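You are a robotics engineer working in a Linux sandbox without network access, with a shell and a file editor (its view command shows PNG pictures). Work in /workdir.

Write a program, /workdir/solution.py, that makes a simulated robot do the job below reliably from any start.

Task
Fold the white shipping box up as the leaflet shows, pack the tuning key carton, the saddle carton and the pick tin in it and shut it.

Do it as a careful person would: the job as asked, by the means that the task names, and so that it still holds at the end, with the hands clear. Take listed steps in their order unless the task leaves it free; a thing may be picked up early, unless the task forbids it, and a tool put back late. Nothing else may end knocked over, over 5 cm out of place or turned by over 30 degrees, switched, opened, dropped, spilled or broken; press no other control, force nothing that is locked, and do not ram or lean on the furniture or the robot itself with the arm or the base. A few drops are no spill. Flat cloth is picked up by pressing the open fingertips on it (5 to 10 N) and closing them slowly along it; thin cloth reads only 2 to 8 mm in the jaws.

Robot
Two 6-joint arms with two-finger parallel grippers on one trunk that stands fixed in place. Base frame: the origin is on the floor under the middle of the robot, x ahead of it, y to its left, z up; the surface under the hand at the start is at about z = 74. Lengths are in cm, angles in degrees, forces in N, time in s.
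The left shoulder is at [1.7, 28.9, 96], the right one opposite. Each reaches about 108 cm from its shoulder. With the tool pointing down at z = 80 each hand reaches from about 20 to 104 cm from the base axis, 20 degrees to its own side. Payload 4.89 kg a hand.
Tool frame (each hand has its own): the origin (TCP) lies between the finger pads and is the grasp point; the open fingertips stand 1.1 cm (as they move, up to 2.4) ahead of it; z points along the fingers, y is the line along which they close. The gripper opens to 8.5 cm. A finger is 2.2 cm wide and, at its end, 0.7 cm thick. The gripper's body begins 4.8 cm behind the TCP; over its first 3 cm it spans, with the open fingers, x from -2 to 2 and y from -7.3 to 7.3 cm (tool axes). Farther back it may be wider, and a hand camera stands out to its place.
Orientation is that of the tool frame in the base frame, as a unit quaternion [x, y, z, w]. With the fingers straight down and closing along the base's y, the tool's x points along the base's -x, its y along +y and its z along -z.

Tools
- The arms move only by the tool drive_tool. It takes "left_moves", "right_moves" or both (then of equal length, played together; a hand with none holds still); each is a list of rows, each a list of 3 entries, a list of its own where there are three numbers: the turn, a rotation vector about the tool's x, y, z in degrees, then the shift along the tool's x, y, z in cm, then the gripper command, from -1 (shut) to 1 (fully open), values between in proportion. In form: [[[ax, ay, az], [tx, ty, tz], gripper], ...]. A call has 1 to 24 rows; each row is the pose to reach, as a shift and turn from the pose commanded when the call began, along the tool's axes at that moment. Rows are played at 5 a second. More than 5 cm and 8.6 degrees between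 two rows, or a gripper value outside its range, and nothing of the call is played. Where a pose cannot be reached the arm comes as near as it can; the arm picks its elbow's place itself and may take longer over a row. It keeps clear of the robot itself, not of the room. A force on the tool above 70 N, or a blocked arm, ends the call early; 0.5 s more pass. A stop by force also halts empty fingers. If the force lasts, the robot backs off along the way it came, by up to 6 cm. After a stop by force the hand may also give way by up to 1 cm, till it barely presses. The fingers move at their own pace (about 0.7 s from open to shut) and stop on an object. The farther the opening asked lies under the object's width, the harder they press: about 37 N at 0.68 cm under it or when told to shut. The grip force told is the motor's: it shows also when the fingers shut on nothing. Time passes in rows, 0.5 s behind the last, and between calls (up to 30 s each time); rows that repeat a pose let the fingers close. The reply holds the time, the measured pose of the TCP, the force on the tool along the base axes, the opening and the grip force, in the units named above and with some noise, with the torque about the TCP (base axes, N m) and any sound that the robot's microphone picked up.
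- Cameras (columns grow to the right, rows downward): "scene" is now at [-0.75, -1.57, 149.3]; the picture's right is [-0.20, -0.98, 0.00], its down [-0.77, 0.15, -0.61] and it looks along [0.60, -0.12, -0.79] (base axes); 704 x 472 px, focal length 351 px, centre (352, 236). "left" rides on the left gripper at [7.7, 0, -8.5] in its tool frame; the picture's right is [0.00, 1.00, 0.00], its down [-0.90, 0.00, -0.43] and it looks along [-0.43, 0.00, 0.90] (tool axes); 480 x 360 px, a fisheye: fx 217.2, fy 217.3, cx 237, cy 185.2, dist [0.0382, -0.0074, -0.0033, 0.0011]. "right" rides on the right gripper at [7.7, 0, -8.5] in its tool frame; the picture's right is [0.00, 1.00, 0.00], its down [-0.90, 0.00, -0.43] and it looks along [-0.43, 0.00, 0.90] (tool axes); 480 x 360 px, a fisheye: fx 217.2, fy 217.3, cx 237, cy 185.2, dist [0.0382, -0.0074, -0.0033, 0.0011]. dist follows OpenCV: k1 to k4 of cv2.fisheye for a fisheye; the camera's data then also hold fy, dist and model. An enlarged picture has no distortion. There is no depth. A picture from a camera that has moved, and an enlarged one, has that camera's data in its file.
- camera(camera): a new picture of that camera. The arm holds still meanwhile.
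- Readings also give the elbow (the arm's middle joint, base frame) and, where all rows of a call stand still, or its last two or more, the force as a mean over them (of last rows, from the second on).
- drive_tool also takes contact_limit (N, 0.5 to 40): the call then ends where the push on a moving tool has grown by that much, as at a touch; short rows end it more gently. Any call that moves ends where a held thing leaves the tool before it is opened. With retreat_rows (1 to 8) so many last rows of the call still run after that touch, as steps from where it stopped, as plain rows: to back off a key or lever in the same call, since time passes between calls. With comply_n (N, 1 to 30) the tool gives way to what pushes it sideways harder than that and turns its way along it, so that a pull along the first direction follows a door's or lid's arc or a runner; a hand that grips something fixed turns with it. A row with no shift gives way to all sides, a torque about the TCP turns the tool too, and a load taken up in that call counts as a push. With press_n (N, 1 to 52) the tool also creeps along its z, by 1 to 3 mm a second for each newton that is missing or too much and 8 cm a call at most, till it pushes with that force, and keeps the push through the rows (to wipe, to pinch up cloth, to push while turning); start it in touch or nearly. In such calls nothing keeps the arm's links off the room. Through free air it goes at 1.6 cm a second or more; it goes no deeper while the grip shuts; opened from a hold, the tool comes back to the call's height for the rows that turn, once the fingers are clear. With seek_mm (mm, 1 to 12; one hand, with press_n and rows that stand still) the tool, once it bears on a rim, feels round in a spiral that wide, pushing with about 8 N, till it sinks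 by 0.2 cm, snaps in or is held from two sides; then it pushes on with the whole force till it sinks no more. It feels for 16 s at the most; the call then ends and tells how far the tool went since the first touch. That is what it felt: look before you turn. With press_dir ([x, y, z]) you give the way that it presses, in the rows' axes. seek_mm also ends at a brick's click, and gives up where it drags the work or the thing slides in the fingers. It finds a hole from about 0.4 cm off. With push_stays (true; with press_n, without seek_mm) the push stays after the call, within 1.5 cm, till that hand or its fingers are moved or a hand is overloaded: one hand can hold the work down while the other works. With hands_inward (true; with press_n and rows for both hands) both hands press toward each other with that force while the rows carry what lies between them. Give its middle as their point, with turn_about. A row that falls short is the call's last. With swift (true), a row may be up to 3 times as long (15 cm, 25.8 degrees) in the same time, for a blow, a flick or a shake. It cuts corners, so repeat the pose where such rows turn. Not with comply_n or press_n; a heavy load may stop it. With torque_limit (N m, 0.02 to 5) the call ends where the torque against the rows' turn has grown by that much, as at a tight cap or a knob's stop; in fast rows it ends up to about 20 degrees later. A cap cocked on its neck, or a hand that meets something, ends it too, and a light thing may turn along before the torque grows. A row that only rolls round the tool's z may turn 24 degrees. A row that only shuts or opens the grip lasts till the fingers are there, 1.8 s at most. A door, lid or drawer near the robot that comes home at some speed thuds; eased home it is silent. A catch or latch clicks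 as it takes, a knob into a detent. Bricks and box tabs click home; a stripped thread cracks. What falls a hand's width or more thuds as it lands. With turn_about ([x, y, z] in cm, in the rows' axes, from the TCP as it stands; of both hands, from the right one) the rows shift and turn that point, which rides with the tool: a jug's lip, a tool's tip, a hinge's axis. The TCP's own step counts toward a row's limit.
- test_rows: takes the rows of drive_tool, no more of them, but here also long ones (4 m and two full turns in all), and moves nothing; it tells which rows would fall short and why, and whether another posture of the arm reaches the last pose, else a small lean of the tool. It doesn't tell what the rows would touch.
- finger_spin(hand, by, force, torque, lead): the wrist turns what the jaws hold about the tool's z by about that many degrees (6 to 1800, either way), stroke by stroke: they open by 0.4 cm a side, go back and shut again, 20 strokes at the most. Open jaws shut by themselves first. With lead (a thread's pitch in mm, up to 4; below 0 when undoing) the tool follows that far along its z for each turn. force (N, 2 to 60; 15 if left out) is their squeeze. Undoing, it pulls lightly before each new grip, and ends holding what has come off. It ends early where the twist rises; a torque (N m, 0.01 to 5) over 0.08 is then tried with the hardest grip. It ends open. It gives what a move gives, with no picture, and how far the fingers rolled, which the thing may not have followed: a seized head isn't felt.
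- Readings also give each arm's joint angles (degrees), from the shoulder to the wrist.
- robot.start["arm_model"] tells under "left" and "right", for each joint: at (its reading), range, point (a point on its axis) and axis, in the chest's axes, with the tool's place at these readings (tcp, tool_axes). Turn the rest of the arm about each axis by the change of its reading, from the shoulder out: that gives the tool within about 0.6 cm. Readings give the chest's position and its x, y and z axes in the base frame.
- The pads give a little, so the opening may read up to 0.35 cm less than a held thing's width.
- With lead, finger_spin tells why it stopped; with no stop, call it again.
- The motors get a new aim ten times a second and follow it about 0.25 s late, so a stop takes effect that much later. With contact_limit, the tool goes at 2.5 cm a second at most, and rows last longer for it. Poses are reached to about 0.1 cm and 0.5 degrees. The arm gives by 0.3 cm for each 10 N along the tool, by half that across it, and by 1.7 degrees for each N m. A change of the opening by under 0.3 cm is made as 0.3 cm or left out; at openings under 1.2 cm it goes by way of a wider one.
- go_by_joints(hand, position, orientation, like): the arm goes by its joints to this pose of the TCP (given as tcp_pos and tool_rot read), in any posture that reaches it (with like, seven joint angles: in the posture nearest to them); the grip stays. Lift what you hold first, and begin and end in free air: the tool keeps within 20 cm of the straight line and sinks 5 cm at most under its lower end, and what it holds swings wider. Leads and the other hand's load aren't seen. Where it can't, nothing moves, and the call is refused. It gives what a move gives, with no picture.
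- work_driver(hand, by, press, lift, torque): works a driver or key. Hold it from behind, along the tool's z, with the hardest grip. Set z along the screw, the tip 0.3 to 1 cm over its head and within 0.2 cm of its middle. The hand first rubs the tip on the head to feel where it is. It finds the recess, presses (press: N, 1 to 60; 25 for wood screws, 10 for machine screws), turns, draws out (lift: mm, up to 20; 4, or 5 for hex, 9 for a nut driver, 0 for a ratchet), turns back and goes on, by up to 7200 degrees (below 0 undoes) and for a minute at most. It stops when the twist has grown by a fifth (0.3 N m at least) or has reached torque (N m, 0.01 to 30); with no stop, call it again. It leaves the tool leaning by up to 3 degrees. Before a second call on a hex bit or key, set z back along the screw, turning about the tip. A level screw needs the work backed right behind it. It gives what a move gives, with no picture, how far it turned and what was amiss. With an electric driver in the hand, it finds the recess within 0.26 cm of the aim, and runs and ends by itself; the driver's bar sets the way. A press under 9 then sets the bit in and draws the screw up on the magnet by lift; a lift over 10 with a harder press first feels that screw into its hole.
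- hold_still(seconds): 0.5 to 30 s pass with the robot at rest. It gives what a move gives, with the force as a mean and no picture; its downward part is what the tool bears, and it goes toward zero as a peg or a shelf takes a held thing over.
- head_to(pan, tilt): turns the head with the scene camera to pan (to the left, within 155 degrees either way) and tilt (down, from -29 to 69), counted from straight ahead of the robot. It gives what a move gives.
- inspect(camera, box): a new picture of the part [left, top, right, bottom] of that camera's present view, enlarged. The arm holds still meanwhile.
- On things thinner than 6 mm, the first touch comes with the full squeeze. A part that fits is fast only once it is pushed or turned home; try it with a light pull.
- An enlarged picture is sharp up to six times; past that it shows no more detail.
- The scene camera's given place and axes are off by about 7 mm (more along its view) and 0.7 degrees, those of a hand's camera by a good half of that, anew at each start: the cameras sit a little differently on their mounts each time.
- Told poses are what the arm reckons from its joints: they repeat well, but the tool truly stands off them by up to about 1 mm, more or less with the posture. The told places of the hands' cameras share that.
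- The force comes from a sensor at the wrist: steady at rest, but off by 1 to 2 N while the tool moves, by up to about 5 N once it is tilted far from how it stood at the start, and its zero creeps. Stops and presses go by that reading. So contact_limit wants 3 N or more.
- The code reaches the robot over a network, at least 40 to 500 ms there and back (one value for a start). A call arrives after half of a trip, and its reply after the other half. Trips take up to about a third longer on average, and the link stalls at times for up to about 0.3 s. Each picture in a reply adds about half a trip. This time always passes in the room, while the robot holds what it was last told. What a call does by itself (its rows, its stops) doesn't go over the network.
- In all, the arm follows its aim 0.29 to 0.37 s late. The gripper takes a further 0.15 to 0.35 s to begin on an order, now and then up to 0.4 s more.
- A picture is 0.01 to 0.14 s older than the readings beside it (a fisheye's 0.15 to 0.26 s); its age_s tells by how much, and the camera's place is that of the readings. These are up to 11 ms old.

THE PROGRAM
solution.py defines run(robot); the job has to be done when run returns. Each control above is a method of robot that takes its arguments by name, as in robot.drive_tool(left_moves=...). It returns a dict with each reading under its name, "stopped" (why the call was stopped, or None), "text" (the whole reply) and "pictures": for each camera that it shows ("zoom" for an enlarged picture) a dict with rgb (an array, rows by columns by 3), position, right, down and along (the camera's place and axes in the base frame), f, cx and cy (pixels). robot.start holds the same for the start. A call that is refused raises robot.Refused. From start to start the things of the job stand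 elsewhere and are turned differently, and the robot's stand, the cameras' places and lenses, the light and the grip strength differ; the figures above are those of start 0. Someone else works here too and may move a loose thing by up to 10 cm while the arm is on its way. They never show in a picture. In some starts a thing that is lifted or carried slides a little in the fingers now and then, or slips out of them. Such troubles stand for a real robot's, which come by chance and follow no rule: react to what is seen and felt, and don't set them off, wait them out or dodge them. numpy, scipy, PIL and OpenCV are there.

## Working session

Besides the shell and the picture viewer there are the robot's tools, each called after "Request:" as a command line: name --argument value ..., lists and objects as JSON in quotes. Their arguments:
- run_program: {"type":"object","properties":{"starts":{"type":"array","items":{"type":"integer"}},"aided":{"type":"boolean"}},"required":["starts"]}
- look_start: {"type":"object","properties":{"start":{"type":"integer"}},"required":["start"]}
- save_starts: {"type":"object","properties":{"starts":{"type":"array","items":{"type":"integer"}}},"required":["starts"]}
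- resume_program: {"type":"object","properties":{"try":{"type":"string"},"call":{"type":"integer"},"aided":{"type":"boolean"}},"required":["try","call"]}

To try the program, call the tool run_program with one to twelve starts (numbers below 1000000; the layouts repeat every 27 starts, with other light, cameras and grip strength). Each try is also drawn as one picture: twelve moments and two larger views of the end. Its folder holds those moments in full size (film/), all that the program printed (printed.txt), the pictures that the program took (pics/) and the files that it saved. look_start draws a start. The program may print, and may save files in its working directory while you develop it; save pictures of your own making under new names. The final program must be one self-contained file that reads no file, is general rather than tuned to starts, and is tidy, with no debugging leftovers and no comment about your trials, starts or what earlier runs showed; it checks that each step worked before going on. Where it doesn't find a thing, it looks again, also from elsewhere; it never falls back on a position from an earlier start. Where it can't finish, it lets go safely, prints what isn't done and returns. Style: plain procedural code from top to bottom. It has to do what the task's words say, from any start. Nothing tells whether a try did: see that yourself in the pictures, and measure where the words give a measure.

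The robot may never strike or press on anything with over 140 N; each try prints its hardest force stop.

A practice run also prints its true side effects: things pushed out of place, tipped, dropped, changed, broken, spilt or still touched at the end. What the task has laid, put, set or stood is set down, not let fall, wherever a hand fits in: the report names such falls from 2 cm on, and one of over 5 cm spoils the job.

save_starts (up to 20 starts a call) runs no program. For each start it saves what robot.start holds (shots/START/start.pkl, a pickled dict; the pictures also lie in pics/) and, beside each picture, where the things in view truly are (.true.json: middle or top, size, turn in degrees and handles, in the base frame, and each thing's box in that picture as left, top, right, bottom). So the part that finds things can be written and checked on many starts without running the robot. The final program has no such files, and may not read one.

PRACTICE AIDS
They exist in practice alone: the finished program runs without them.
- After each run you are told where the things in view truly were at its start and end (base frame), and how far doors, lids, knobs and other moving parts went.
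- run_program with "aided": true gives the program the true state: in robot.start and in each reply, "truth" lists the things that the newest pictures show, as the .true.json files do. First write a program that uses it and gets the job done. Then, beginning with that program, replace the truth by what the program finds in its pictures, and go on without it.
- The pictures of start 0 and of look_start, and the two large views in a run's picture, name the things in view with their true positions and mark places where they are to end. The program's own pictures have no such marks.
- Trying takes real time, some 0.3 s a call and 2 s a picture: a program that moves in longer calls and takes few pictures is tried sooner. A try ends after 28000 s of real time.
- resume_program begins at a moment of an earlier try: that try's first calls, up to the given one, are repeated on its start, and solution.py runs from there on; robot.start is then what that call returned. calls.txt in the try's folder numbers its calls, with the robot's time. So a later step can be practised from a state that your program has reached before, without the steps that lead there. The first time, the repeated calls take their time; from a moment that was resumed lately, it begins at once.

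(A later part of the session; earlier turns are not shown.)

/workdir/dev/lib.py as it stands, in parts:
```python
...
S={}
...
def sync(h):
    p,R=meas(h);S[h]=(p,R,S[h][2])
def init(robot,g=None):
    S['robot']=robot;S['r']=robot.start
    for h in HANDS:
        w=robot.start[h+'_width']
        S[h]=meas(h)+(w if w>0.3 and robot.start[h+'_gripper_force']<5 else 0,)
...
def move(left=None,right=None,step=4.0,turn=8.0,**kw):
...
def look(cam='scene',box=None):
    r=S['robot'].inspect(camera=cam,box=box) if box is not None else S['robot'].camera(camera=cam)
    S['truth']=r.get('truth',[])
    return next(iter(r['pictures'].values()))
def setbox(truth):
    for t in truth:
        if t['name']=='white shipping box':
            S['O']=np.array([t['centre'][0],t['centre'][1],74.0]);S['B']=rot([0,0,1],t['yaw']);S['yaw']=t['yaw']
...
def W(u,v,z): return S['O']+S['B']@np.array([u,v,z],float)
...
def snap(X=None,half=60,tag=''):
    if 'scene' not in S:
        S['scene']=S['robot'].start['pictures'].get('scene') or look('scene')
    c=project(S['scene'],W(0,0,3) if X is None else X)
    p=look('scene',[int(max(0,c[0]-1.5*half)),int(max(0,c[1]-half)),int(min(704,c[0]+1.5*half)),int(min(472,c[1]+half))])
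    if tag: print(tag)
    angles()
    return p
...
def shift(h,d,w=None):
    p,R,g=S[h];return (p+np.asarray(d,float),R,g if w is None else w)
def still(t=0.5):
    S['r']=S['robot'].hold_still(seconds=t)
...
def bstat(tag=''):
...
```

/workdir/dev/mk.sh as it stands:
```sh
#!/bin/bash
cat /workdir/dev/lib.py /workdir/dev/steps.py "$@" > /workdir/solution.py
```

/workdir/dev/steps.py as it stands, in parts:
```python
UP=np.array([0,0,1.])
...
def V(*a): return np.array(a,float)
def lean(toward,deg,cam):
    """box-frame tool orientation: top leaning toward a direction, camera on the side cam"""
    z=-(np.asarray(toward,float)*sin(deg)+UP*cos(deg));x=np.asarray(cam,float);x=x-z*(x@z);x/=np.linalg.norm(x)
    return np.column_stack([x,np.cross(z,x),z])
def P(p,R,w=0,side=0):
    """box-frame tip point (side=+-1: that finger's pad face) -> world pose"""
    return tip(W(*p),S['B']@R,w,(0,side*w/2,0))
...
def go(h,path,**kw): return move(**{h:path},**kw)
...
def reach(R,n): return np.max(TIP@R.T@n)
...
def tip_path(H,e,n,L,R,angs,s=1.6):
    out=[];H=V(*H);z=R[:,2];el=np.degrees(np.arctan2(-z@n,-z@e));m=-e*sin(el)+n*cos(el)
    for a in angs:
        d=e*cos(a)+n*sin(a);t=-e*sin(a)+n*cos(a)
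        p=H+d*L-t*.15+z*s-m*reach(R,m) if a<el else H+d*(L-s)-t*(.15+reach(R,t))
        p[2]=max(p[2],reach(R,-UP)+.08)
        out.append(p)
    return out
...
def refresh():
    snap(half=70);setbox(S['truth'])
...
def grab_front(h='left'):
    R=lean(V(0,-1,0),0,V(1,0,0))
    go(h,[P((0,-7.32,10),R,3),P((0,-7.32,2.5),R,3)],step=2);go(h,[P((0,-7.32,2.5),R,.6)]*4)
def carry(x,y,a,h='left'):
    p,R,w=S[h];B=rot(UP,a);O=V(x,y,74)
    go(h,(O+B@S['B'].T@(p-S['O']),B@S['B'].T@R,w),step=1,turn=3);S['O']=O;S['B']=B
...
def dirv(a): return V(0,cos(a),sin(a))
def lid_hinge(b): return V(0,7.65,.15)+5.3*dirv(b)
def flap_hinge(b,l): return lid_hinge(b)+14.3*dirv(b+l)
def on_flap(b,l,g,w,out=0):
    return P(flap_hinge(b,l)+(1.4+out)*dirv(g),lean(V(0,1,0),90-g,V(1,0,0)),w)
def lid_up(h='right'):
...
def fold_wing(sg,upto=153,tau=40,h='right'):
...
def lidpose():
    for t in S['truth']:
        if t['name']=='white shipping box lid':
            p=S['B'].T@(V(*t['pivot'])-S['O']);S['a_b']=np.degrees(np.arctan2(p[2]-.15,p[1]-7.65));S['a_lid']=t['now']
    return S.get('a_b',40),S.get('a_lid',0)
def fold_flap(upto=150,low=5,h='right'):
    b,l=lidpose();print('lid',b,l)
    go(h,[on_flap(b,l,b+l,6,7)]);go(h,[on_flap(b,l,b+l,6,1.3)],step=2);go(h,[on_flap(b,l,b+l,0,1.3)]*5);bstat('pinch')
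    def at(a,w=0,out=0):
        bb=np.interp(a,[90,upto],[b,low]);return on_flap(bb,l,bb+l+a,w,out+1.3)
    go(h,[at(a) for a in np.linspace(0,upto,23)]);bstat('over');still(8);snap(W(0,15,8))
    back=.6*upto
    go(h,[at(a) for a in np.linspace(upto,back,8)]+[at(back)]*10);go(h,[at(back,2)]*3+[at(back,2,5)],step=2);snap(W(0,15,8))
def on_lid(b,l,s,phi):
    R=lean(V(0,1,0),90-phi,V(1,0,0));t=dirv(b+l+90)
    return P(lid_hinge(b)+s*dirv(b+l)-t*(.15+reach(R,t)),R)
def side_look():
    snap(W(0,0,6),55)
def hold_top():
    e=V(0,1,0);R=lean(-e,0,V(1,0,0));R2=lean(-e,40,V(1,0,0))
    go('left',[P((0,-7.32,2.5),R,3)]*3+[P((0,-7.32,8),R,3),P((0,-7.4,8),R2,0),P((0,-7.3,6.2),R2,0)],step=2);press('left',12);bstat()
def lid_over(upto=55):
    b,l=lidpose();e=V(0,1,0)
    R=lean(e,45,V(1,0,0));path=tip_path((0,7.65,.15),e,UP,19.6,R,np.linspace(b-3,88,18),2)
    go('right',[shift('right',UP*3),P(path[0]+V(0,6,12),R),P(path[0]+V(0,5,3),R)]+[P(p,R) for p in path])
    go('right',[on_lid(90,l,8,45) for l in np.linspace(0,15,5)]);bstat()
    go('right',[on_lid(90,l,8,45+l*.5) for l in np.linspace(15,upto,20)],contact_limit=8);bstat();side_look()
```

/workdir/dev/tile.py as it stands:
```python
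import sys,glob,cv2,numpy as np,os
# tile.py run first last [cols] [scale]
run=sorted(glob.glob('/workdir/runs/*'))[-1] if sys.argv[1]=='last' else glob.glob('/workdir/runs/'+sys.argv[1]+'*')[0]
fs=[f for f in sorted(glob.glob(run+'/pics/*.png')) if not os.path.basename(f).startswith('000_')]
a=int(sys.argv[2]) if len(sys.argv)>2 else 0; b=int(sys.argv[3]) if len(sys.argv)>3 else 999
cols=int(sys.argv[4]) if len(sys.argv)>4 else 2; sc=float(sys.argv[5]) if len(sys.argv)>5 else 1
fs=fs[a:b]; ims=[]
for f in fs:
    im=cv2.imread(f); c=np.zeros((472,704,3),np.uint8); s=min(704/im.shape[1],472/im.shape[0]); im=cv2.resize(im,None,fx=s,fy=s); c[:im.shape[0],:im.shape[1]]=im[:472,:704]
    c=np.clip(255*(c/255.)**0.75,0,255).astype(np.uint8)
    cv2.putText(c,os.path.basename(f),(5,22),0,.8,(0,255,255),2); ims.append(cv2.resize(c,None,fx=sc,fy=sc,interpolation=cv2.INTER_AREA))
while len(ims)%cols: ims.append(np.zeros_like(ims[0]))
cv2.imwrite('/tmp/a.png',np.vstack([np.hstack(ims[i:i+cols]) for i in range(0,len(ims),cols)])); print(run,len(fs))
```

```bash
cd /workdir && cat > dev/e.py <<'E'
DRY=False
def run(robot):
    init(robot);S['left']=S['left'][:2]+(.6,)
    look('scene');setbox(S['truth']);S['only']='lid'
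    if DRY: grab_front()
    lid_up();carry(55,-17,192);fold_wing(1);carry(55,-17,178);fold_wing(-1);hold_top();fold_flap(150,15);lid_over()
E
dev/mk.sh dev/e.py; python3 dev/dry.py 54.8 -17.1 178; python3 - <<'E'
import pickle,numpy as np,sys
sys.path.insert(0,'dev')
E
```

```text
(54.8, -17.1, 178.0) t=149 calls=42
   arms 0.1 L knu R w3 @fold_flap:289
   arms 0.1 L knu R w3 @fold_flap:291
```

Request:
resume_program --try "024_start11" --call 108 --aided true

```text
start 11: the program ran to its end; ended at 441 s after 59 calls; force stops 0; side effects: po box lid is still touched; po box front is still touched; picture: runs/030_start11/film.png
truly, at the start (base frame, cm): white shipping box middle [53.9, -26.1, 74.1], turned 172.0 degrees; tuning key carton middle [43.4, -5.8, 75.2], turned -64.0 degrees; white shipping box inside top [53.8, -26.2, 74.3], turned 172.0 degrees; saddle carton middle [78.2, -5.7, 75.0], turned -2.0 degrees; pick tin middle [68.8, 0.3, 74.9], turned 97.0 degrees; folded yellow t-shirt middle [55.2, 20.5, 77.1], turned -89.0 degrees; folded yellow t-shirt middle [55.5, 21.0, 75.0], turned -91.0 degrees; white shipping box left lid wing middle [60.8, -47.6, 74.1], turned to 0.0 degrees (shut 90.0, open 0.0); white shipping box lid middle [51.2, -46.0, 74.1], turned to 0.0 degrees (shut 90.0, open 0.0); white shipping box lid flap middle [50.0, -55.3, 74.1], turned to 0.0 degrees (shut 90.0, open 0.0); white shipping box back wall middle [52.5, -36.3, 74.1], turned to -0.0 degrees (shut 90.0, open 0.0); white shipping box left back ear middle [63.2, -37.6, 74.1], turned to 0.0 degrees (shut 90.0, open 0.0); black power plug middle [54.5, -60.8, 74.6], turned -90.0 degrees; white shipping box right lid wing middle [41.5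, -45.1, 74.1], turned to 0.0 degrees (shut 90.0, open 0.0); white shipping box inner wall middle [56.0, -9.9, 74.1], turned to -0.0 degrees (shut 90.0, open 0.0); black power plug middle [54.5, -64.4, 74.6], turned -90.0 degrees
truly, at the end (base frame, cm): white shipping box middle [54.7, -18.0, 74.3], turned 178.0 degrees; tuning key carton middle [43.4, -5.7, 75.2], turned -64.0 degrees; white shipping box inside top [54.7, -18.2, 74.4], turned 178.0 degrees; saddle carton middle [78.2, -5.7, 75.0], turned -2.0 degrees; pick tin middle [68.8, 0.3, 74.9], turned 97.0 degrees; white shipping box wall top middle [55.0, -10.6, 79.5], turned to 81.2 degrees (shut 90.0, open 0.0); white shipping box front wall middle [55.0, -10.3, 76.8], turned to 89.5 degrees (shut 90.0, open 0.0); white shipping box inner wall middle [55.0, -11.0, 76.9], turned to 98.0 degrees (shut 90.0, open 0.0); white shipping box lid middle [54.6, -20.6, 84.8], turned to 42.5 degrees (shut 90.0, open 0.0); white shipping box lid flap middle [54.9, -13.8, 88.7], turned to 80.8 degrees (shut 90.0, open 0.0); white shipping box right front ear middle [49.8, -10.5, 76.8], turned to 89.6 degrees (shut 90.0, open 0.0); white shipping box left lid wing middle [62.4, -19.2, 83.7], turned to 90.3 degrees (shut 90.0, open 0.0); white shipping box right lid wing middle [47.0, -18.6, 83.7], turned to 89.9 degrees (shut 90.0, open 0.0); white shipping box left side middle [62.9, -18.3, 76.9], turned to 89.0 degrees (shut 90.0, open 0.0); white shipping box right side middle [46.6, -17.7, 76.9], turned to 90.0 degrees (shut 90.0, open 0.0); white shipping box back wall middle [54.5, -25.6, 77.0], turned to 90.5 degrees (shut 90.0, open 0.0)
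truly, parts that move: white shipping box left lid wing turns from 90 (shut) to 0 (open) degrees: 0 at the start, 0 to 151.6 on the way, 90.3 at the end; white shipping box lid turns from 90 (shut) to 0 (open) degrees: 0 at the start, -1.6 to 42.5 on the way, 42.5 at the end; white shipping box lid flap turns from 90 (shut) to 0 (open) degrees: 0 at the start, -29.9 to 141 on the way, 80.8 at the end; white shipping box back wall turns from 90 (shut) to 0 (open) degrees: -0 at the start, -0 to 90.5 on the way, 90.5 at the end; white shipping box left back ear turns from 90 (shut) to 0 (open) degrees: 0 at the start, 0 to 86.1 on the way, 85.6 at the end; white shipping box right lid wing turns from 90 (shut) to 0 (open) degrees: 0 at the start, 0 to 151.2 on the way, 89.9 at the end; white shipping box inner wall turns from 90 (shut) to 0 (open) degrees: -0 at the start, -0 to 99.6 on the way, 98 at the end; white shipping box wall top turns from 90 (shut) to 0 (open) degrees: 80.9 at the start, 80.8 to 81.2 on the way, 81.2 at the end
 0 lid flap=38.6 
    box [54.8, -17.1, 74.2] yaw 178.0 tilt 0 lid flap=18.3 
[-0.2   2.89  0.8 ]
    box [54.8, -16.9, 74.2] yaw 178.0 tilt 0 lid flap=85.1 
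pinch | l tip[-0.2  -7.48  2.49] F[-0.1 -2.8 -0.3] w1.0 | r tip[-0.02 27.12  1.6 ] F[-0.8  1.6  1.3] w0.3  
tug | l tip[-0.16 -7.34  2.5 ] F[0.2 2.2 0.3] w1.0 | r tip[ 0.   27.28  1.61] F[ 0.1 -3.4  3. ] w0.3  
up | l tip[-0.2  -7.41  2.53] F[ 1.1 -0.6  0.4] w1.0 | r tip[ 0.09  5.28 21.01] F[-0.9  1.3  2.5] w0.3  
    box [54.8, -17.1, 74.2] yaw 178.0 tilt 0 lid flap=-17.9 lid=10.1 
back | l tip[-0.22 -7.43  2.51] F[-0.8 -1.5  0.2] w1.0 | r tip[ 0.03 20.07 17.12] F[0.8 2.6 3.2] w0.3  
    box [54.8, -17.0, 74.2] yaw 178.0 tilt 0 lid flap=-2.4 lid=2.2 
    box [54.8, -17.1, 74.2] yaw 178.0 tilt 0 
lid 43.23346100314357 0.1
pinch | l tip[-0.16 -7.42  2.52] F[-0.1  0.1 -0.2] w1.0 | r tip[10.87 19.16 11.11] F[ 0.6  0.2 -0.6] w0.3  
over | l tip[-0.23 -7.43  2.56] F[-2.2 -1.3  1.2] w1.0 | r tip[ 4.89 18.22 12.29] F[3.1 2.6 2.1] w0.3  
    box [55.0, -16.9, 74.2] yaw -168.0 tilt 0 right lid wing=151.2 lid flap=-29.6 
    box [55.0, -17.0, 74.2] yaw -168.0 tilt 0 right lid wing=90.0 lid flap=-6.4 
lid 43.23346100314357 0.1
pinch | l tip[-0.21 -7.4   2.52] F[ 0.1  0.3 -0.2] w1.0 | r tip[-10.83  19.14  11.12] F[ 1.3  1.4 -0.5] w0.3  
over | l tip[-0.21 -7.39  2.57] F[ 2.6 -1.   1.1] w1.0 | r tip[-4.86 18.19 12.24] F[-1.5  0.4  0.7] w0.3  
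    box [55.1, -17.0, 74.2] yaw 178.0 tilt 0 left lid wing=151.6 lid flap=-28.8 lid=-1.4 right lid wing=89.9 
    box [55.0, -17.0, 74.2] yaw 178.0 tilt 0 left lid wing=90.3 lid flap=-6.4 
 | l tip[-0.03 -7.25  5.78] F[ 2.1 -0.4 10.7] w0.0 | r tip[-7.42 17.81 20.45] F[-0.1  0.3 -0.5] w2.0  
lid 43.23346100314357 0.1
pinch | l tip[-0.04 -7.27  5.77] F[ 2.1 -0.6 11.4] w0.0 | r tip[ 0.03 23.78 15.53] F[0.9 1.2 0.3] w0.3  
over | l tip[-0.05 -7.32  5.7 ] F[ 1.4 -2.  11.3] w0.0 | r tip[ 0.05 23.51  7.63] F[-0.5  2.1 -1. ] w0.3 ERR 1.9 5d  
    box [55.0, -17.0, 74.1] yaw 178.0 tilt 0 lid flap=141.0 left lid wing=90.3 right lid wing=89.9 
    box [54.7, -18.2, 74.1] yaw 178.0 tilt 0 lid flap=80.8 left lid wing=90.3 right lid wing=89.9 
 | l tip[-0.   -7.31  3.77] F[ 0.8 -0.7  1.1] w0.0 ERR 2.0 1d | r tip[ 0.11  6.07 16.36] F[1.3 2.6 1.1] w0.0 ERR 3.0 5d  
 | l tip[ 0.01 -7.3   3.76] F[ 0.5 -0.1  0.6] w0.0 ERR 2.0 1d | r tip[ 0.17  1.18 13.76] F[0.9 1.6 1.1] w0.0 ERR 3.5 5d  
    box [54.7, -18.0, 74.3] yaw 178.0 tilt 1 lid=42.5 lid flap=80.8 left lid wing=90.3 right lid wing=89.9
```

```bash
cd /workdir && python3 dev/tile.py last -8 99 2 0.7
```

```text
/workdir/runs/030_start11 8
```

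View /tmp/a.png

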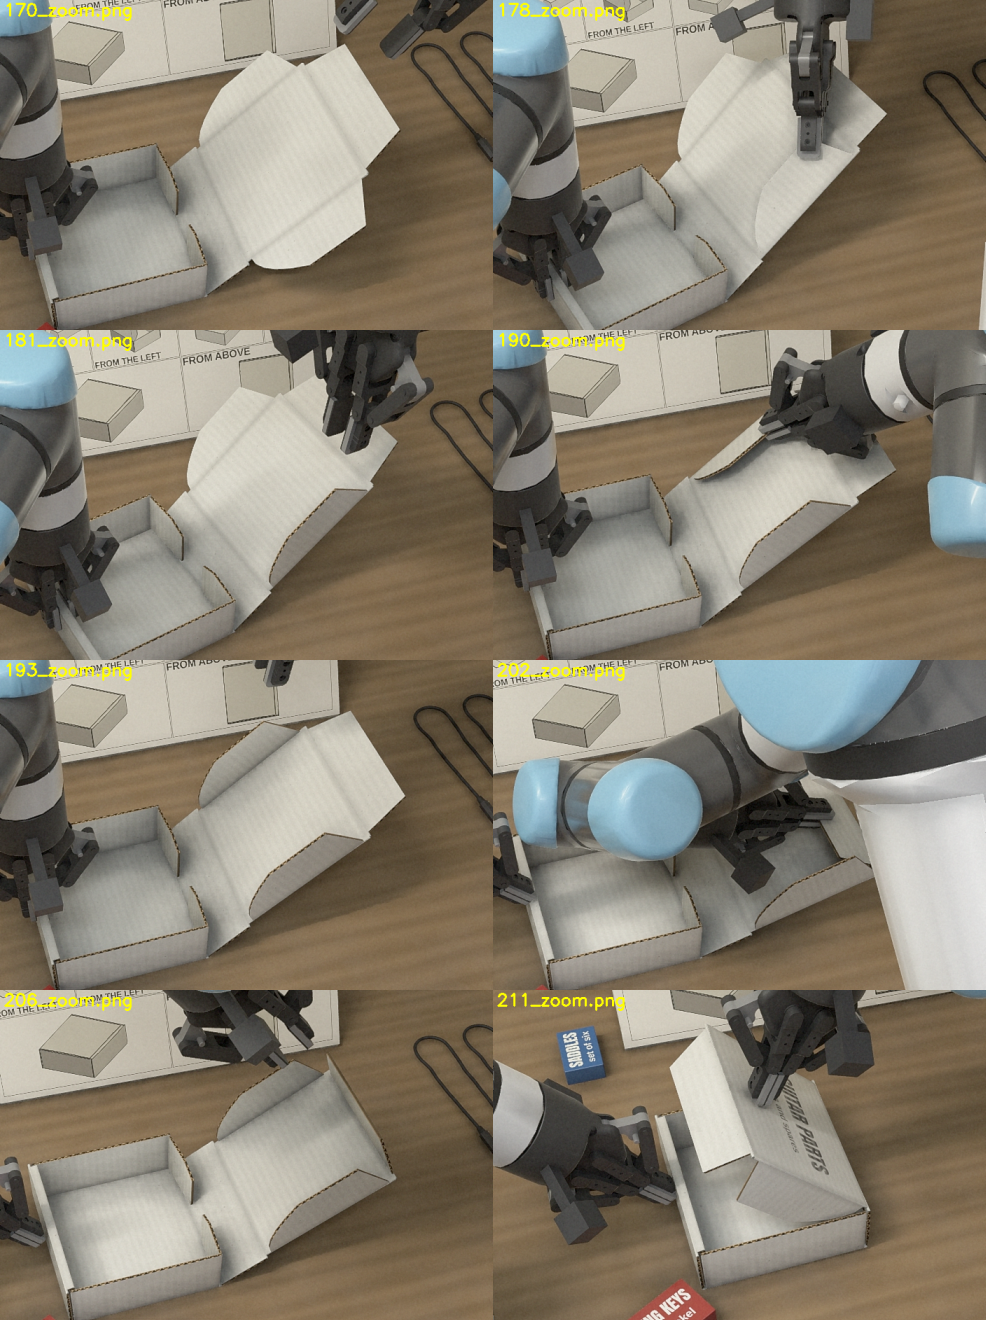

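```bash
cd /workdir
cat > dev/e.py <<'E'
DRY=False
def run(robot):
    init(robot)
    look('scene');setbox(S['truth']);S['only']='lid';e=V(0,1,0)
    bstat()
    go('right',[on_lid(90,l,8,45+l*.5) for l in np.linspace(43,62,12)],contact_limit=8);bstat();side_look()
    R=lean(-e,50,V(1,0,0))
    go('left',[P((0,-10,4.5),R),P((0,-10,7.6),R)],step=1);side_look()
    go('right',[on_lid(90,l,8,45+l*.5) for l in np.linspace(62,69,5)],contact_limit=8);bstat()
    go('left',[P((0,-6.1,7.6),R)],step=.5);bstat();side_look()
    go('right',[on_lid(90,l,8,45+l*.5) for l in np.linspace(69,78,8)],contact_limit=6);bstat();side_look()
    go('left',[P((0,-12,10),R)],step=1);bstat();side_look()
    go('right',[on_lid(90,l,8,45+l*.5) for l in np.linspace(78,91,10)],contact_limit=12);bstat();side_look()
    print(S['r']['text'])
    still(5);side_look()
    go('right',shift('right',UP*8),step=1);S['only']='';side_look();still(10);side_look()
E
dev/mk.sh dev/e.py; tail -1 runs/030_start11/calls.txt
```

```text
167 440.7 s inspect
```

Request:
resume_program --try "030_start11" --call 167 --aided true

```text
start 11: the program ran to its end; ended at 487 s after 21 calls; force stops 0; side effects: po box lid is still touched; picture: runs/031_start11/film.png
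truly, at the start (base frame, cm): white shipping box middle [53.9, -26.1, 74.1], turned 172.0 degrees; tuning key carton middle [43.4, -5.8, 75.2], turned -64.0 degrees; white shipping box inside top [53.8, -26.2, 74.3], turned 172.0 degrees; saddle carton middle [78.2, -5.7, 75.0], turned -2.0 degrees; pick tin middle [68.8, 0.3, 74.9], turned 97.0 degrees; folded yellow t-shirt middle [55.2, 20.5, 77.1], turned -89.0 degrees; folded yellow t-shirt middle [55.5, 21.0, 75.0], turned -91.0 degrees; white shipping box left lid wing middle [60.8, -47.6, 74.1], turned to 0.0 degrees (shut 90.0, open 0.0); white shipping box lid middle [51.2, -46.0, 74.1], turned to 0.0 degrees (shut 90.0, open 0.0); white shipping box lid flap middle [50.0, -55.3, 74.1], turned to 0.0 degrees (shut 90.0, open 0.0); white shipping box back wall middle [52.5, -36.3, 74.1], turned to -0.0 degrees (shut 90.0, open 0.0); white shipping box left back ear middle [63.2, -37.6, 74.1], turned to 0.0 degrees (shut 90.0, open 0.0); black power plug middle [54.5, -60.8, 74.6], turned -90.0 degrees; white shipping box right lid wing middle [41.5, -45.1, 74.1], turned to 0.0 degrees (shut 90.0, open 0.0); white shipping box inner wall middle [56.0, -9.9, 74.1], turned to -0.0 degrees (shut 90.0, open 0.0); black power plug middle [54.5, -64.4, 74.6], turned -90.0 degrees
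truly, at the end (base frame, cm): white shipping box middle [54.8, -17.1, 74.2], turned 178.0 degrees; tuning key carton middle [43.4, -5.7, 75.2], turned -64.0 degrees; white shipping box inside top [54.8, -17.3, 74.3], turned 178.0 degrees; saddle carton middle [78.2, -5.7, 75.0], turned -2.0 degrees; pick tin middle [68.8, 0.3, 74.9], turned 97.0 degrees; white shipping box lid flap middle [54.9, -13.0, 89.3], turned to 34.8 degrees (shut 90.0, open 0.0); white shipping box lid middle [54.7, -20.4, 84.2], turned to 57.4 degrees (shut 90.0, open 0.0); white shipping box wall top middle [55.0, -9.8, 79.5], turned to 81.2 degrees (shut 90.0, open 0.0); white shipping box front wall middle [55.0, -9.5, 76.8], turned to 89.5 degrees (shut 90.0, open 0.0); white shipping box right lid wing middle [47.0, -18.6, 82.9], turned to 89.9 degrees (shut 90.0, open 0.0); white shipping box left lid wing middle [62.4, -19.1, 82.9], turned to 90.3 degrees (shut 90.0, open 0.0); white shipping box inner wall middle [55.0, -10.2, 76.9], turned to 98.0 degrees (shut 90.0, open 0.0); white shipping box right front ear middle [49.8, -9.6, 76.8], turned to 89.6 degrees (shut 90.0, open 0.0); white shipping box back wall middle [54.5, -25.3, 76.8], turned to 80.0 degrees (shut 90.0, open 0.0); white shipping box right side middle [46.6, -16.9, 76.8], turned to 90.0 degrees (shut 90.0, open 0.0); white shipping box left side middle [63.0, -17.4, 76.8], turned to 89.1 degrees (shut 90.0, open 0.0)
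truly, parts that move: white shipping box left lid wing turns from 90 (shut) to 0 (open) degrees: 0 at the start, 0 to 151.6 on the way, 90.3 at the end; white shipping box lid turns from 90 (shut) to 0 (open) degrees: 0 at the start, -1.6 to 87.6 on the way, 57.4 at the end; white shipping box lid flap turns from 90 (shut) to 0 (open) degrees: 0 at the start, -29.9 to 141 on the way, 34.8 at the end; white shipping box back wall turns from 90 (shut) to 0 (open) degrees: -0 at the start, -0 to 90.5 on the way, 80 at the end; white shipping box left back ear turns from 90 (shut) to 0 (open) degrees: 0 at the start, 0 to 90 on the way, 89.5 at the end; white shipping box right lid wing turns from 90 (shut) to 0 (open) degrees: 0 at the start, 0 to 151.2 on the way, 89.9 at the end; white shipping box inner wall turns from 90 (shut) to 0 (open) degrees: -0 at the start, -0 to 99.6 on the way, 98 at the end; white shipping box wall top turns from 90 (shut) to 0 (open) degrees: 80.9 at the start, 80.8 to 81.2 on the way, 81.2 at the end
ht lid wing=89.9 back wall=90.5 
 | l tip[ -0.02 -10.     7.59] F[0.7 0.6 0.7] w0.0 | r tip[-0.04  0.31  8.58] F[0.5 0.  1.8] w0.0  
 | l tip[-0.03 -6.17  7.58] F[ 0.8 -2.  -0.1] w0.0 | r tip[-0.05  0.35  8.6 ] F[0.7 2.  1.9] w0.0  
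    box [54.7, -17.7, 74.1] yaw 178.0 tilt 0 lid flap=113.7 lid=66.9 left lid wing=90.3 right lid wing=89.9 back wall=90.3 
 | l tip[-0.04 -6.26  7.51] F[ 0.8 -2.   1.2] w0.0 | r tip[-0.08  0.14  8.15] F[0.3 1.8 1.5] w0.0  stopped in row 7 (right hand): the force on the tool changed by as muc
    box [54.8, -17.7, 74.1] yaw 178.0 tilt 0 lid flap=113.5 lid=72.6 left lid wing=90.3 right lid wing=89.9 back wall=88.5 
 | l tip[ -0.04 -12.07   9.96] F[0.7 0.3 1.2] w0.0 | r tip[-0.06  0.18  8.14] F[ 0.8 -0.3  0.6] w0.0  
    box [54.8, -17.7, 74.1] yaw 178.0 tilt 0 lid=72.7 lid flap=84.0 left lid wing=90.3 right lid wing=89.9 back wall=88.5 
 | l tip[ -0.02 -12.07   9.96] F[1.  0.3 1.4] w0.0 | r tip[-0.03 -0.27  5.85] F[ 2.6  0.5 11.8] w0.0  
    box [54.8, -17.7, 74.1] yaw 178.0 tilt 0 lid=87.3 lid flap=18.1 right lid wing=89.9 left lid wing=90.3 back wall=90.4 
time_s: 465.2
left_tcp_pos: [55.22, -4.09, 85.52]
left_tool_rot: [0.015, 0.907, -0.422, -0.011]
left_contact_force: [-1.0, -0.3, 1.4]
left_wrist_torque: [0.24, -0.16, 0.14]
left_width: 0.0
left_gripper_force: 31.6
left_joint angles: [15.3, 34.4, 0.0, 111.8, 161.2, 41.8, 20.3]
left_elbow: [29.01, 35.01, 131.09]
right_tcp_pos: [54.74, -17.69, 82.27]
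right_tool_rot: [0.015, 1.0, -0.009, -0.001]
right_contact_force: [-2.6, -0.4, 11.8]
right_wrist_torque: [-0.02, -0.05, 0.02]
right_width: 0.0
right_gripper_force: 32.4
right_joint angles: [12.8, 22.7, 0.0, 114.4, 136.7, 91.1, 14.5]
right_elbow: [21.8, -37.72, 135.17]
right joints allow a turn about the tool's z of: [160.0, -190.0]
chest position: [-0.02, 0.01, 95.99]
chest axes: [[1.0, 0.0, 0.0003], [0.0, 1.0, 0.0], [-0.0003, 0.0, 1.0]]
head pan, tilt: [-18.7, 53.2]
    box [54.8, -17.7, 74.1] yaw 178.0 tilt 0 lid=87.6 lid flap=11.6 right lid wing=89.9 left lid wing=90.3 back wall=90.5 
    box [54.8, -17.1, 74.1] yaw 178.0 tilt 0 lid flap=34.8 lid=57.4 wall top=81.2 front wall=89.5 right lid wing=89.9 left lid wing=90.3 inner wall=98.0 left front ear=89.6 right front ear=89.6 back wall=80.0 right side=90.0 
    box [54.8, -17.1, 74.2] yaw 178.0 tilt 0 lid flap=34.8 lid=57.4 wall top=81.2 front wall=89.5 right lid wing=89.9 left lid wing=90.3 inner wall=98.0 left front ear=89.6 right front ear=89.6 back wall=80.0 right side=90.0
```

```bash
cd /workdir && python3 dev/tile.py last -9 99 3 0.55
```

```text
/workdir/runs/031_start11 9
```

View /tmp/a.png

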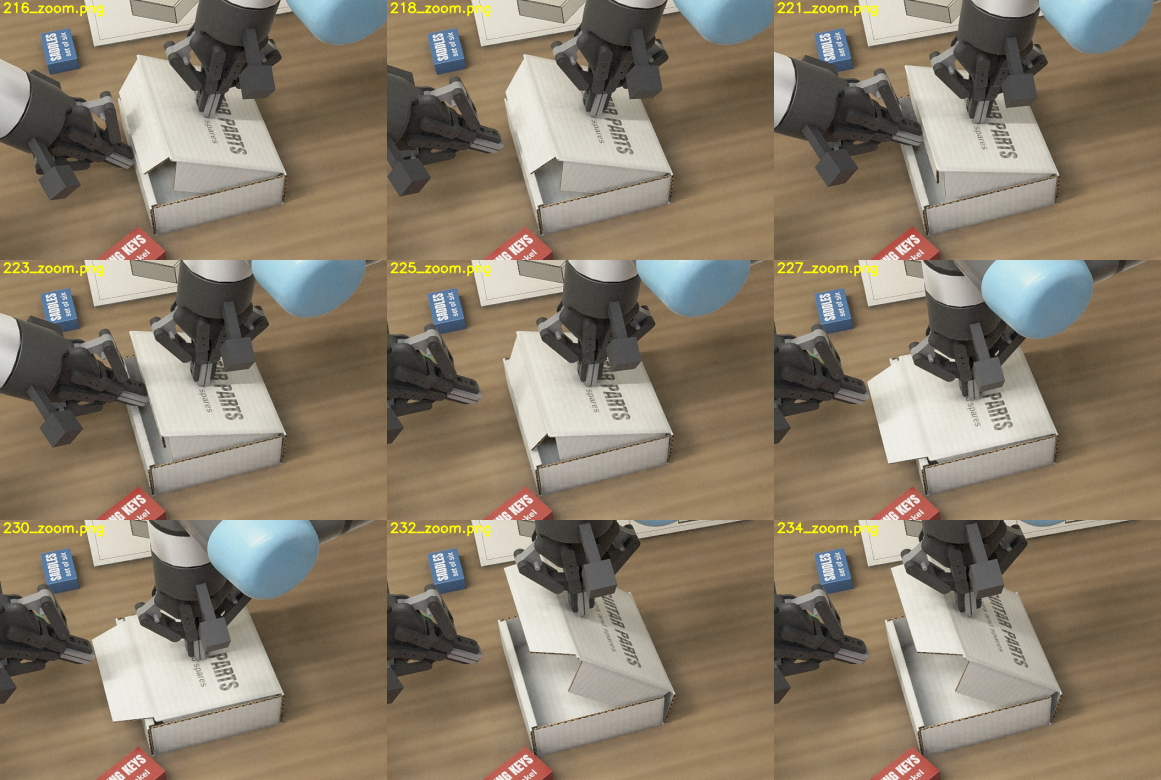

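```bash
cd /workdir && cat > dev/e.py <<'E'
DRY=False
def run(robot):
    init(robot)
    look('scene');setbox(S['truth']);S['only']='lid';e=V(0,1,0)
    go('right',[on_lid(90,l,8,45+l*.5) for l in np.linspace(43,62,12)],contact_limit=8)
    R=lean(-e,50,V(1,0,0))
    go('left',[P((0,-10,4.5),R),P((0,-10,6.8),R)],step=1)
    go('right',[on_lid(90,l,8,45+l*.5) for l in np.linspace(62,70,5)],contact_limit=8);refresh()
    go('left',[P((0,-6.6,6.8),R)],step=.5);bstat();refresh()
    ls=np.linspace(70,80,11)
    move(right=[on_lid(90,l,8,45+l*.5) for l in ls],left=[P((0,np.interp(l,[70,74,80],[-6.6,-6.7,-7.1]),6.8),R) for l in ls],contact_limit=10);bstat();side_look()
    go('left',[P((0,-12,10),R)],step=1);bstat();side_look()
    go('right',[on_lid(90,l,8,45+l*.5) for l in np.linspace(80,91,10)],contact_limit=15);bstat();side_look()
    still(5);side_look()
    go('right',shift('right',UP*8),step=1);S['only']='';side_look();still(10);side_look()
E
dev/mk.sh dev/e.py
```

```text
(no output)
```

Request:
resume_program --try "030_start11" --call 167 --aided true

```text
start 11: the program ran to its end; ended at 487 s after 20 calls; force stops 0; side effects: po box lid is still touched; picture: runs/032_start11/film.png
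truly, at the start (base frame, cm): white shipping box middle [53.9, -26.1, 74.1], turned 172.0 degrees; tuning key carton middle [43.4, -5.8, 75.2], turned -64.0 degrees; white shipping box inside top [53.8, -26.2, 74.3], turned 172.0 degrees; saddle carton middle [78.2, -5.7, 75.0], turned -2.0 degrees; pick tin middle [68.8, 0.3, 74.9], turned 97.0 degrees; folded yellow t-shirt middle [55.2, 20.5, 77.1], turned -89.0 degrees; folded yellow t-shirt middle [55.5, 21.0, 75.0], turned -91.0 degrees; white shipping box left lid wing middle [60.8, -47.6, 74.1], turned to 0.0 degrees (shut 90.0, open 0.0); white shipping box lid middle [51.2, -46.0, 74.1], turned to 0.0 degrees (shut 90.0, open 0.0); white shipping box lid flap middle [50.0, -55.3, 74.1], turned to 0.0 degrees (shut 90.0, open 0.0); white shipping box back wall middle [52.5, -36.3, 74.1], turned to -0.0 degrees (shut 90.0, open 0.0); white shipping box left back ear middle [63.2, -37.6, 74.1], turned to 0.0 degrees (shut 90.0, open 0.0); black power plug middle [54.5, -60.8, 74.6], turned -90.0 degrees; white shipping box right lid wing middle [41.5, -45.1, 74.1], turned to 0.0 degrees (shut 90.0, open 0.0); white shipping box inner wall middle [56.0, -9.9, 74.1], turned to -0.0 degrees (shut 90.0, open 0.0); black power plug middle [54.5, -64.4, 74.6], turned -90.0 degrees
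truly, at the end (base frame, cm): white shipping box middle [54.8, -17.4, 74.2], turned 178.0 degrees; tuning key carton middle [43.4, -5.7, 75.2], turned -64.0 degrees; saddle carton middle [78.2, -5.7, 75.0], turned -2.0 degrees; pick tin middle [68.8, 0.3, 74.9], turned 97.0 degrees; white shipping box lid flap middle [54.9, -13.6, 87.4], turned to 84.1 degrees (shut 90.0, open 0.0); white shipping box lid middle [54.7, -20.5, 84.1], turned to 57.8 degrees (shut 90.0, open 0.0); white shipping box wall top middle [55.0, -10.0, 79.5], turned to 81.2 degrees (shut 90.0, open 0.0); white shipping box front wall middle [55.1, -9.7, 76.8], turned to 89.5 degrees (shut 90.0, open 0.0); white shipping box right lid wing middle [47.0, -18.7, 82.8], turned to 89.9 degrees (shut 90.0, open 0.0); white shipping box left lid wing middle [62.4, -19.2, 82.8], turned to 90.3 degrees (shut 90.0, open 0.0); white shipping box inner wall middle [55.0, -10.4, 76.9], turned to 98.0 degrees (shut 90.0, open 0.0); white shipping box right front ear middle [49.8, -9.8, 76.8], turned to 89.6 degrees (shut 90.0, open 0.0); white shipping box back wall middle [54.5, -25.5, 76.8], turned to 80.6 degrees (shut 90.0, open 0.0); white shipping box right side middle [46.6, -17.1, 76.8], turned to 90.0 degrees (shut 90.0, open 0.0); white shipping box left side middle [63.0, -17.7, 76.8], turned to 89.3 degrees (shut 90.0, open 0.0); white shipping box left back ear middle [59.8, -24.9, 76.8], turned to 89.0 degrees (shut 90.0, open 0.0)
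truly, parts that move: white shipping box left lid wing turns from 90 (shut) to 0 (open) degrees: 0 at the start, 0 to 90.3 on the way, 90.3 at the end; white shipping box lid turns from 90 (shut) to 0 (open) degrees: 0 at the start, 0 to 90.5 on the way, 57.8 at the end; white shipping box lid flap turns from 90 (shut) to 0 (open) degrees: 0 at the start, 0 to 103.7 on the way, 84.1 at the end; white shipping box back wall turns from 90 (shut) to 0 (open) degrees: -0 at the start, -0 to 90.5 on the way, 80.6 at the end; white shipping box left back ear turns from 90 (shut) to 0 (open) degrees: 0 at the start, 0 to 90 on the way, 89 at the end; white shipping box right lid wing turns from 90 (shut) to 0 (open) degrees: 0 at the start, 0 to 89.9 on the way, 89.9 at the end; white shipping box inner wall turns from 90 (shut) to 0 (open) degrees: -0 at the start, -0 to 98 on the way, 98 at the end; white shipping box wall top turns from 90 (shut) to 0 (open) degrees: 81.2 at the start, 81.2 to 81.2 on the way, 81.2 at the end
    box [54.7, -17.7, 74.1] yaw 178.0 tilt 0 lid=68.1 lid flap=80.8 left lid wing=90.3 right lid wing=89.9 back wall=90.4 
 | l tip[-0.03 -6.62  6.83] F[ 0.7 -0.7  0.4] w0.0 | r tip[-0.1   0.57  8.43] F[0.7 1.1 2.2] w0.0  
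    box [54.7, -17.7, 74.1] yaw 178.0 tilt 0 lid flap=103.7 lid=68.0 left lid wing=90.3 right lid wing=89.9 back wall=90.3 
 | l tip[-0.06 -7.1   6.82] F[0.2 0.7 1.2] w0.0 | r tip[-0.08 -0.16  7.06] F[0.1 0.2 1.5] w0.0  
    box [54.8, -17.5, 74.1] yaw 178.0 tilt 0 lid=79.0 lid flap=97.0 left lid wing=90.3 right lid wing=89.9 back wall=90.0 
 | l tip[ -0.03 -12.    10.01] F[0.8 0.6 1.2] w0.0 | r tip[-0.07 -0.14  7.05] F[-0.2  0.6  1.3] w0.0  
    box [54.8, -17.5, 74.1] yaw 178.0 tilt 0 lid=79.2 lid flap=96.8 left lid wing=90.3 right lid wing=89.9 back wall=89.9 
 | l tip[ -0.04 -12.    10.01] F[0.7 0.5 0.7] w0.0 | r tip[-0.08 -0.31  5.48] F[1.  0.2 1.8] w0.0  
    box [54.8, -17.4, 74.1] yaw 178.0 tilt 0 lid=90.5 lid flap=89.8 left lid wing=90.3 right lid wing=89.9 back wall=90.2 
    box [54.8, -17.4, 74.1] yaw 178.0 tilt 0 lid=90.5 lid flap=89.7 left lid wing=90.3 right lid wing=89.9 back wall=90.1 
    box [54.8, -17.4, 74.2] yaw 178.0 tilt 0 lid flap=84.1 lid=57.8 wall top=81.2 front wall=89.5 right lid wing=89.9 left lid wing=90.3 inner wall=98.0 right front ear=89.6 back wall=80.6 right side=90.0 left side=89.3 left back ear=89.0 
    box [54.8, -17.4, 74.1] yaw 178.0 tilt 0 lid flap=84.1 lid=57.8 wall top=81.2 front wall=89.5 right lid wing=89.9 left lid wing=90.3 inner wall=98.0 right front ear=89.6 back wall=80.6 right side=90.0 left side=89.3 left back ear=89.0
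```

```bash
cd /workdir && python3 dev/tile.py last -6 99 3 0.55
```

```text
/workdir/runs/032_start11 6
```

View /tmp/a.png

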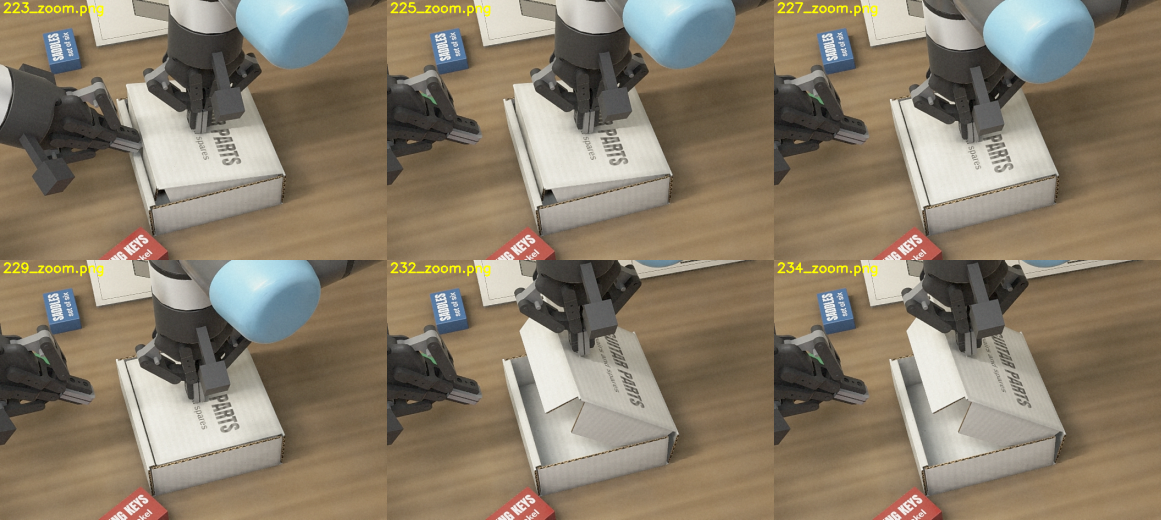

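```bash
cd /workdir
sed -n 138,156p runs/030_start11/calls.txt
python3 - <<'E'
s=open('/workdir/dev/steps.py').read()
a=s.index('def fold_flap');b=s.index('def on_lid')
s=s[:a]+'''def fold_flap(upto=100,low=32,h='right'):
    b,l=lidpose();print('lid',b,l)
    go(h,[on_flap(b,l,b+l,6,7)]);go(h,[on_flap(b,l,b+l,6,1)],step=2);go(h,[on_flap(b,l,b+l,0,1)]*5);bstat('pinch')
    def at(a,w=0,out=0):
        bb=np.interp(a,[60,upto],[b,low]);return on_flap(bb,l,bb+l+a,w,out+1)
    go(h,[at(a) for a in np.linspace(0,upto,16)]);bstat('over');still(5);snap(W(0,15,8))
    back=.6*upto
    go(h,[at(a) for a in np.linspace(upto,back,8)]+[at(back)]*10);go(h,[at(back,2)]*3+[at(back,2,5)],step=2);snap(W(0,15,8))
'''+s[b:]
s+='''def straddle(l,w=8.4):
    """rear finger behind the back wall, front finger on the lid"""
    A=V(0,7.85,3.9);H=lid_hinge(90);n=dirv(l)
    for lam in np.arange(60,0,-.1):
        R=lean(V(0,1,0),lam,V(1,0,0));B=A+w*dirv(180-lam)
        if min((B+q*dirv(180-lam)+k*dirv(90-lam)-H)@n for q,k in((0,0),(.3,0),(.72,.6)))<.15: break
    return P((A+B)/2,R,w)
def shut():
    b,l=lidpose();e=V(0,1,0)
    R=lean(e,45,V(1,0,0));path=tip_path((0,7.65,.15),e,UP,19.6,R,np.linspace(b-5,88,18),2)
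    go('right',[shift('right',UP*3),P(path[0]+V(0,6,12),R),P(path[0]+V(0,5,3),R)]+[P(p,R) for p in path])
    go('right',[on_lid(90,l,7.3,45) for l in np.linspace(0,35,8)]+[straddle(45)],step=1);bstat();side_look()
    sync('left');R=lean(-e,50,V(1,0,0))
    go('left',[shift('left',UP*2),P((0,-10,7.5),R)],step=1);sync('left');go('left',[P((0,-9.5,3.5),R),P((0,-8.1,3.5),R)],step=1);side_look()
    go('right',[straddle(l) for l in np.linspace(45,66,12)],contact_limit=8);bstat();side_look()
    def tuck(l,g,d=3.3):
        t=dirv(180+l+g);return P(flap_hinge(90,l)+d*dirv(90+l+g)-t*(.15+reach(R,t)),R)
    go('left',[P((0,-12,4.5),R),P((0,-12,9),R)],step=1);refresh()
    go('left',[tuck(66,g) for g in np.linspace(45,98,14)]);bstat();side_look()
    ls=np.linspace(66,81,12)
    move(right=[straddle(l) for l in ls],left=[P((0,np.interp(l,[66,72,76,81],[-6.35,-6.6,-6.75,-7.1]),np.interp(l,[66,74],[8.1,6.6])),R) for l in ls],contact_limit=10);bstat();side_look()
    go('left',[P((0,-12,10),R)],step=1);bstat();side_look()
    go('right',[straddle(l) for l in np.linspace(81,91,10)],contact_limit=15);bstat();side_look()
    still(10);side_look()
    go('right',[shift('right',S['B']@V(0,.5,1)),shift('right',S['B']@V(0,.5,14))],step=1);S['only']='';side_look();still(20);side_look()
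'''
open('/workdir/dev/steps.py','w').write(s)
E
cat > dev/e.py <<'E'
DRY=False
def run(robot):
    init(robot);S['left']=S['left'][:2]+(.6,)
    look('scene');setbox(S['truth']);S['only']='lid'
    if DRY: grab_front();go('right',on_flap(45,0,45,6,8))
    fold_flap();hold_top();shut()
E
dev/mk.sh dev/e.py; python3 dev/dry.py 55 -17 178
```

```text
138 348.9 s inspect
139 352.1 s drive_tool
140 355.1 s drive_tool
141 355.6 s inspect
142 357.8 s drive_tool
143 361.7 s drive_tool
144 363.6 s drive_tool
145 365.6 s drive_tool
146 371.3 s drive_tool
147 380.3 s hold_still
148 380.7 s inspect
149 384.0 s drive_tool
150 386.8 s drive_tool
151 387.2 s inspect
152 391.0 s drive_tool
153 392.9 s drive_tool
154 396.6 s drive_tool
155 398.4 s drive_tool
156 400.5 s drive_tool
(55.0, -17.0, 178.0) t=100 calls=23
```

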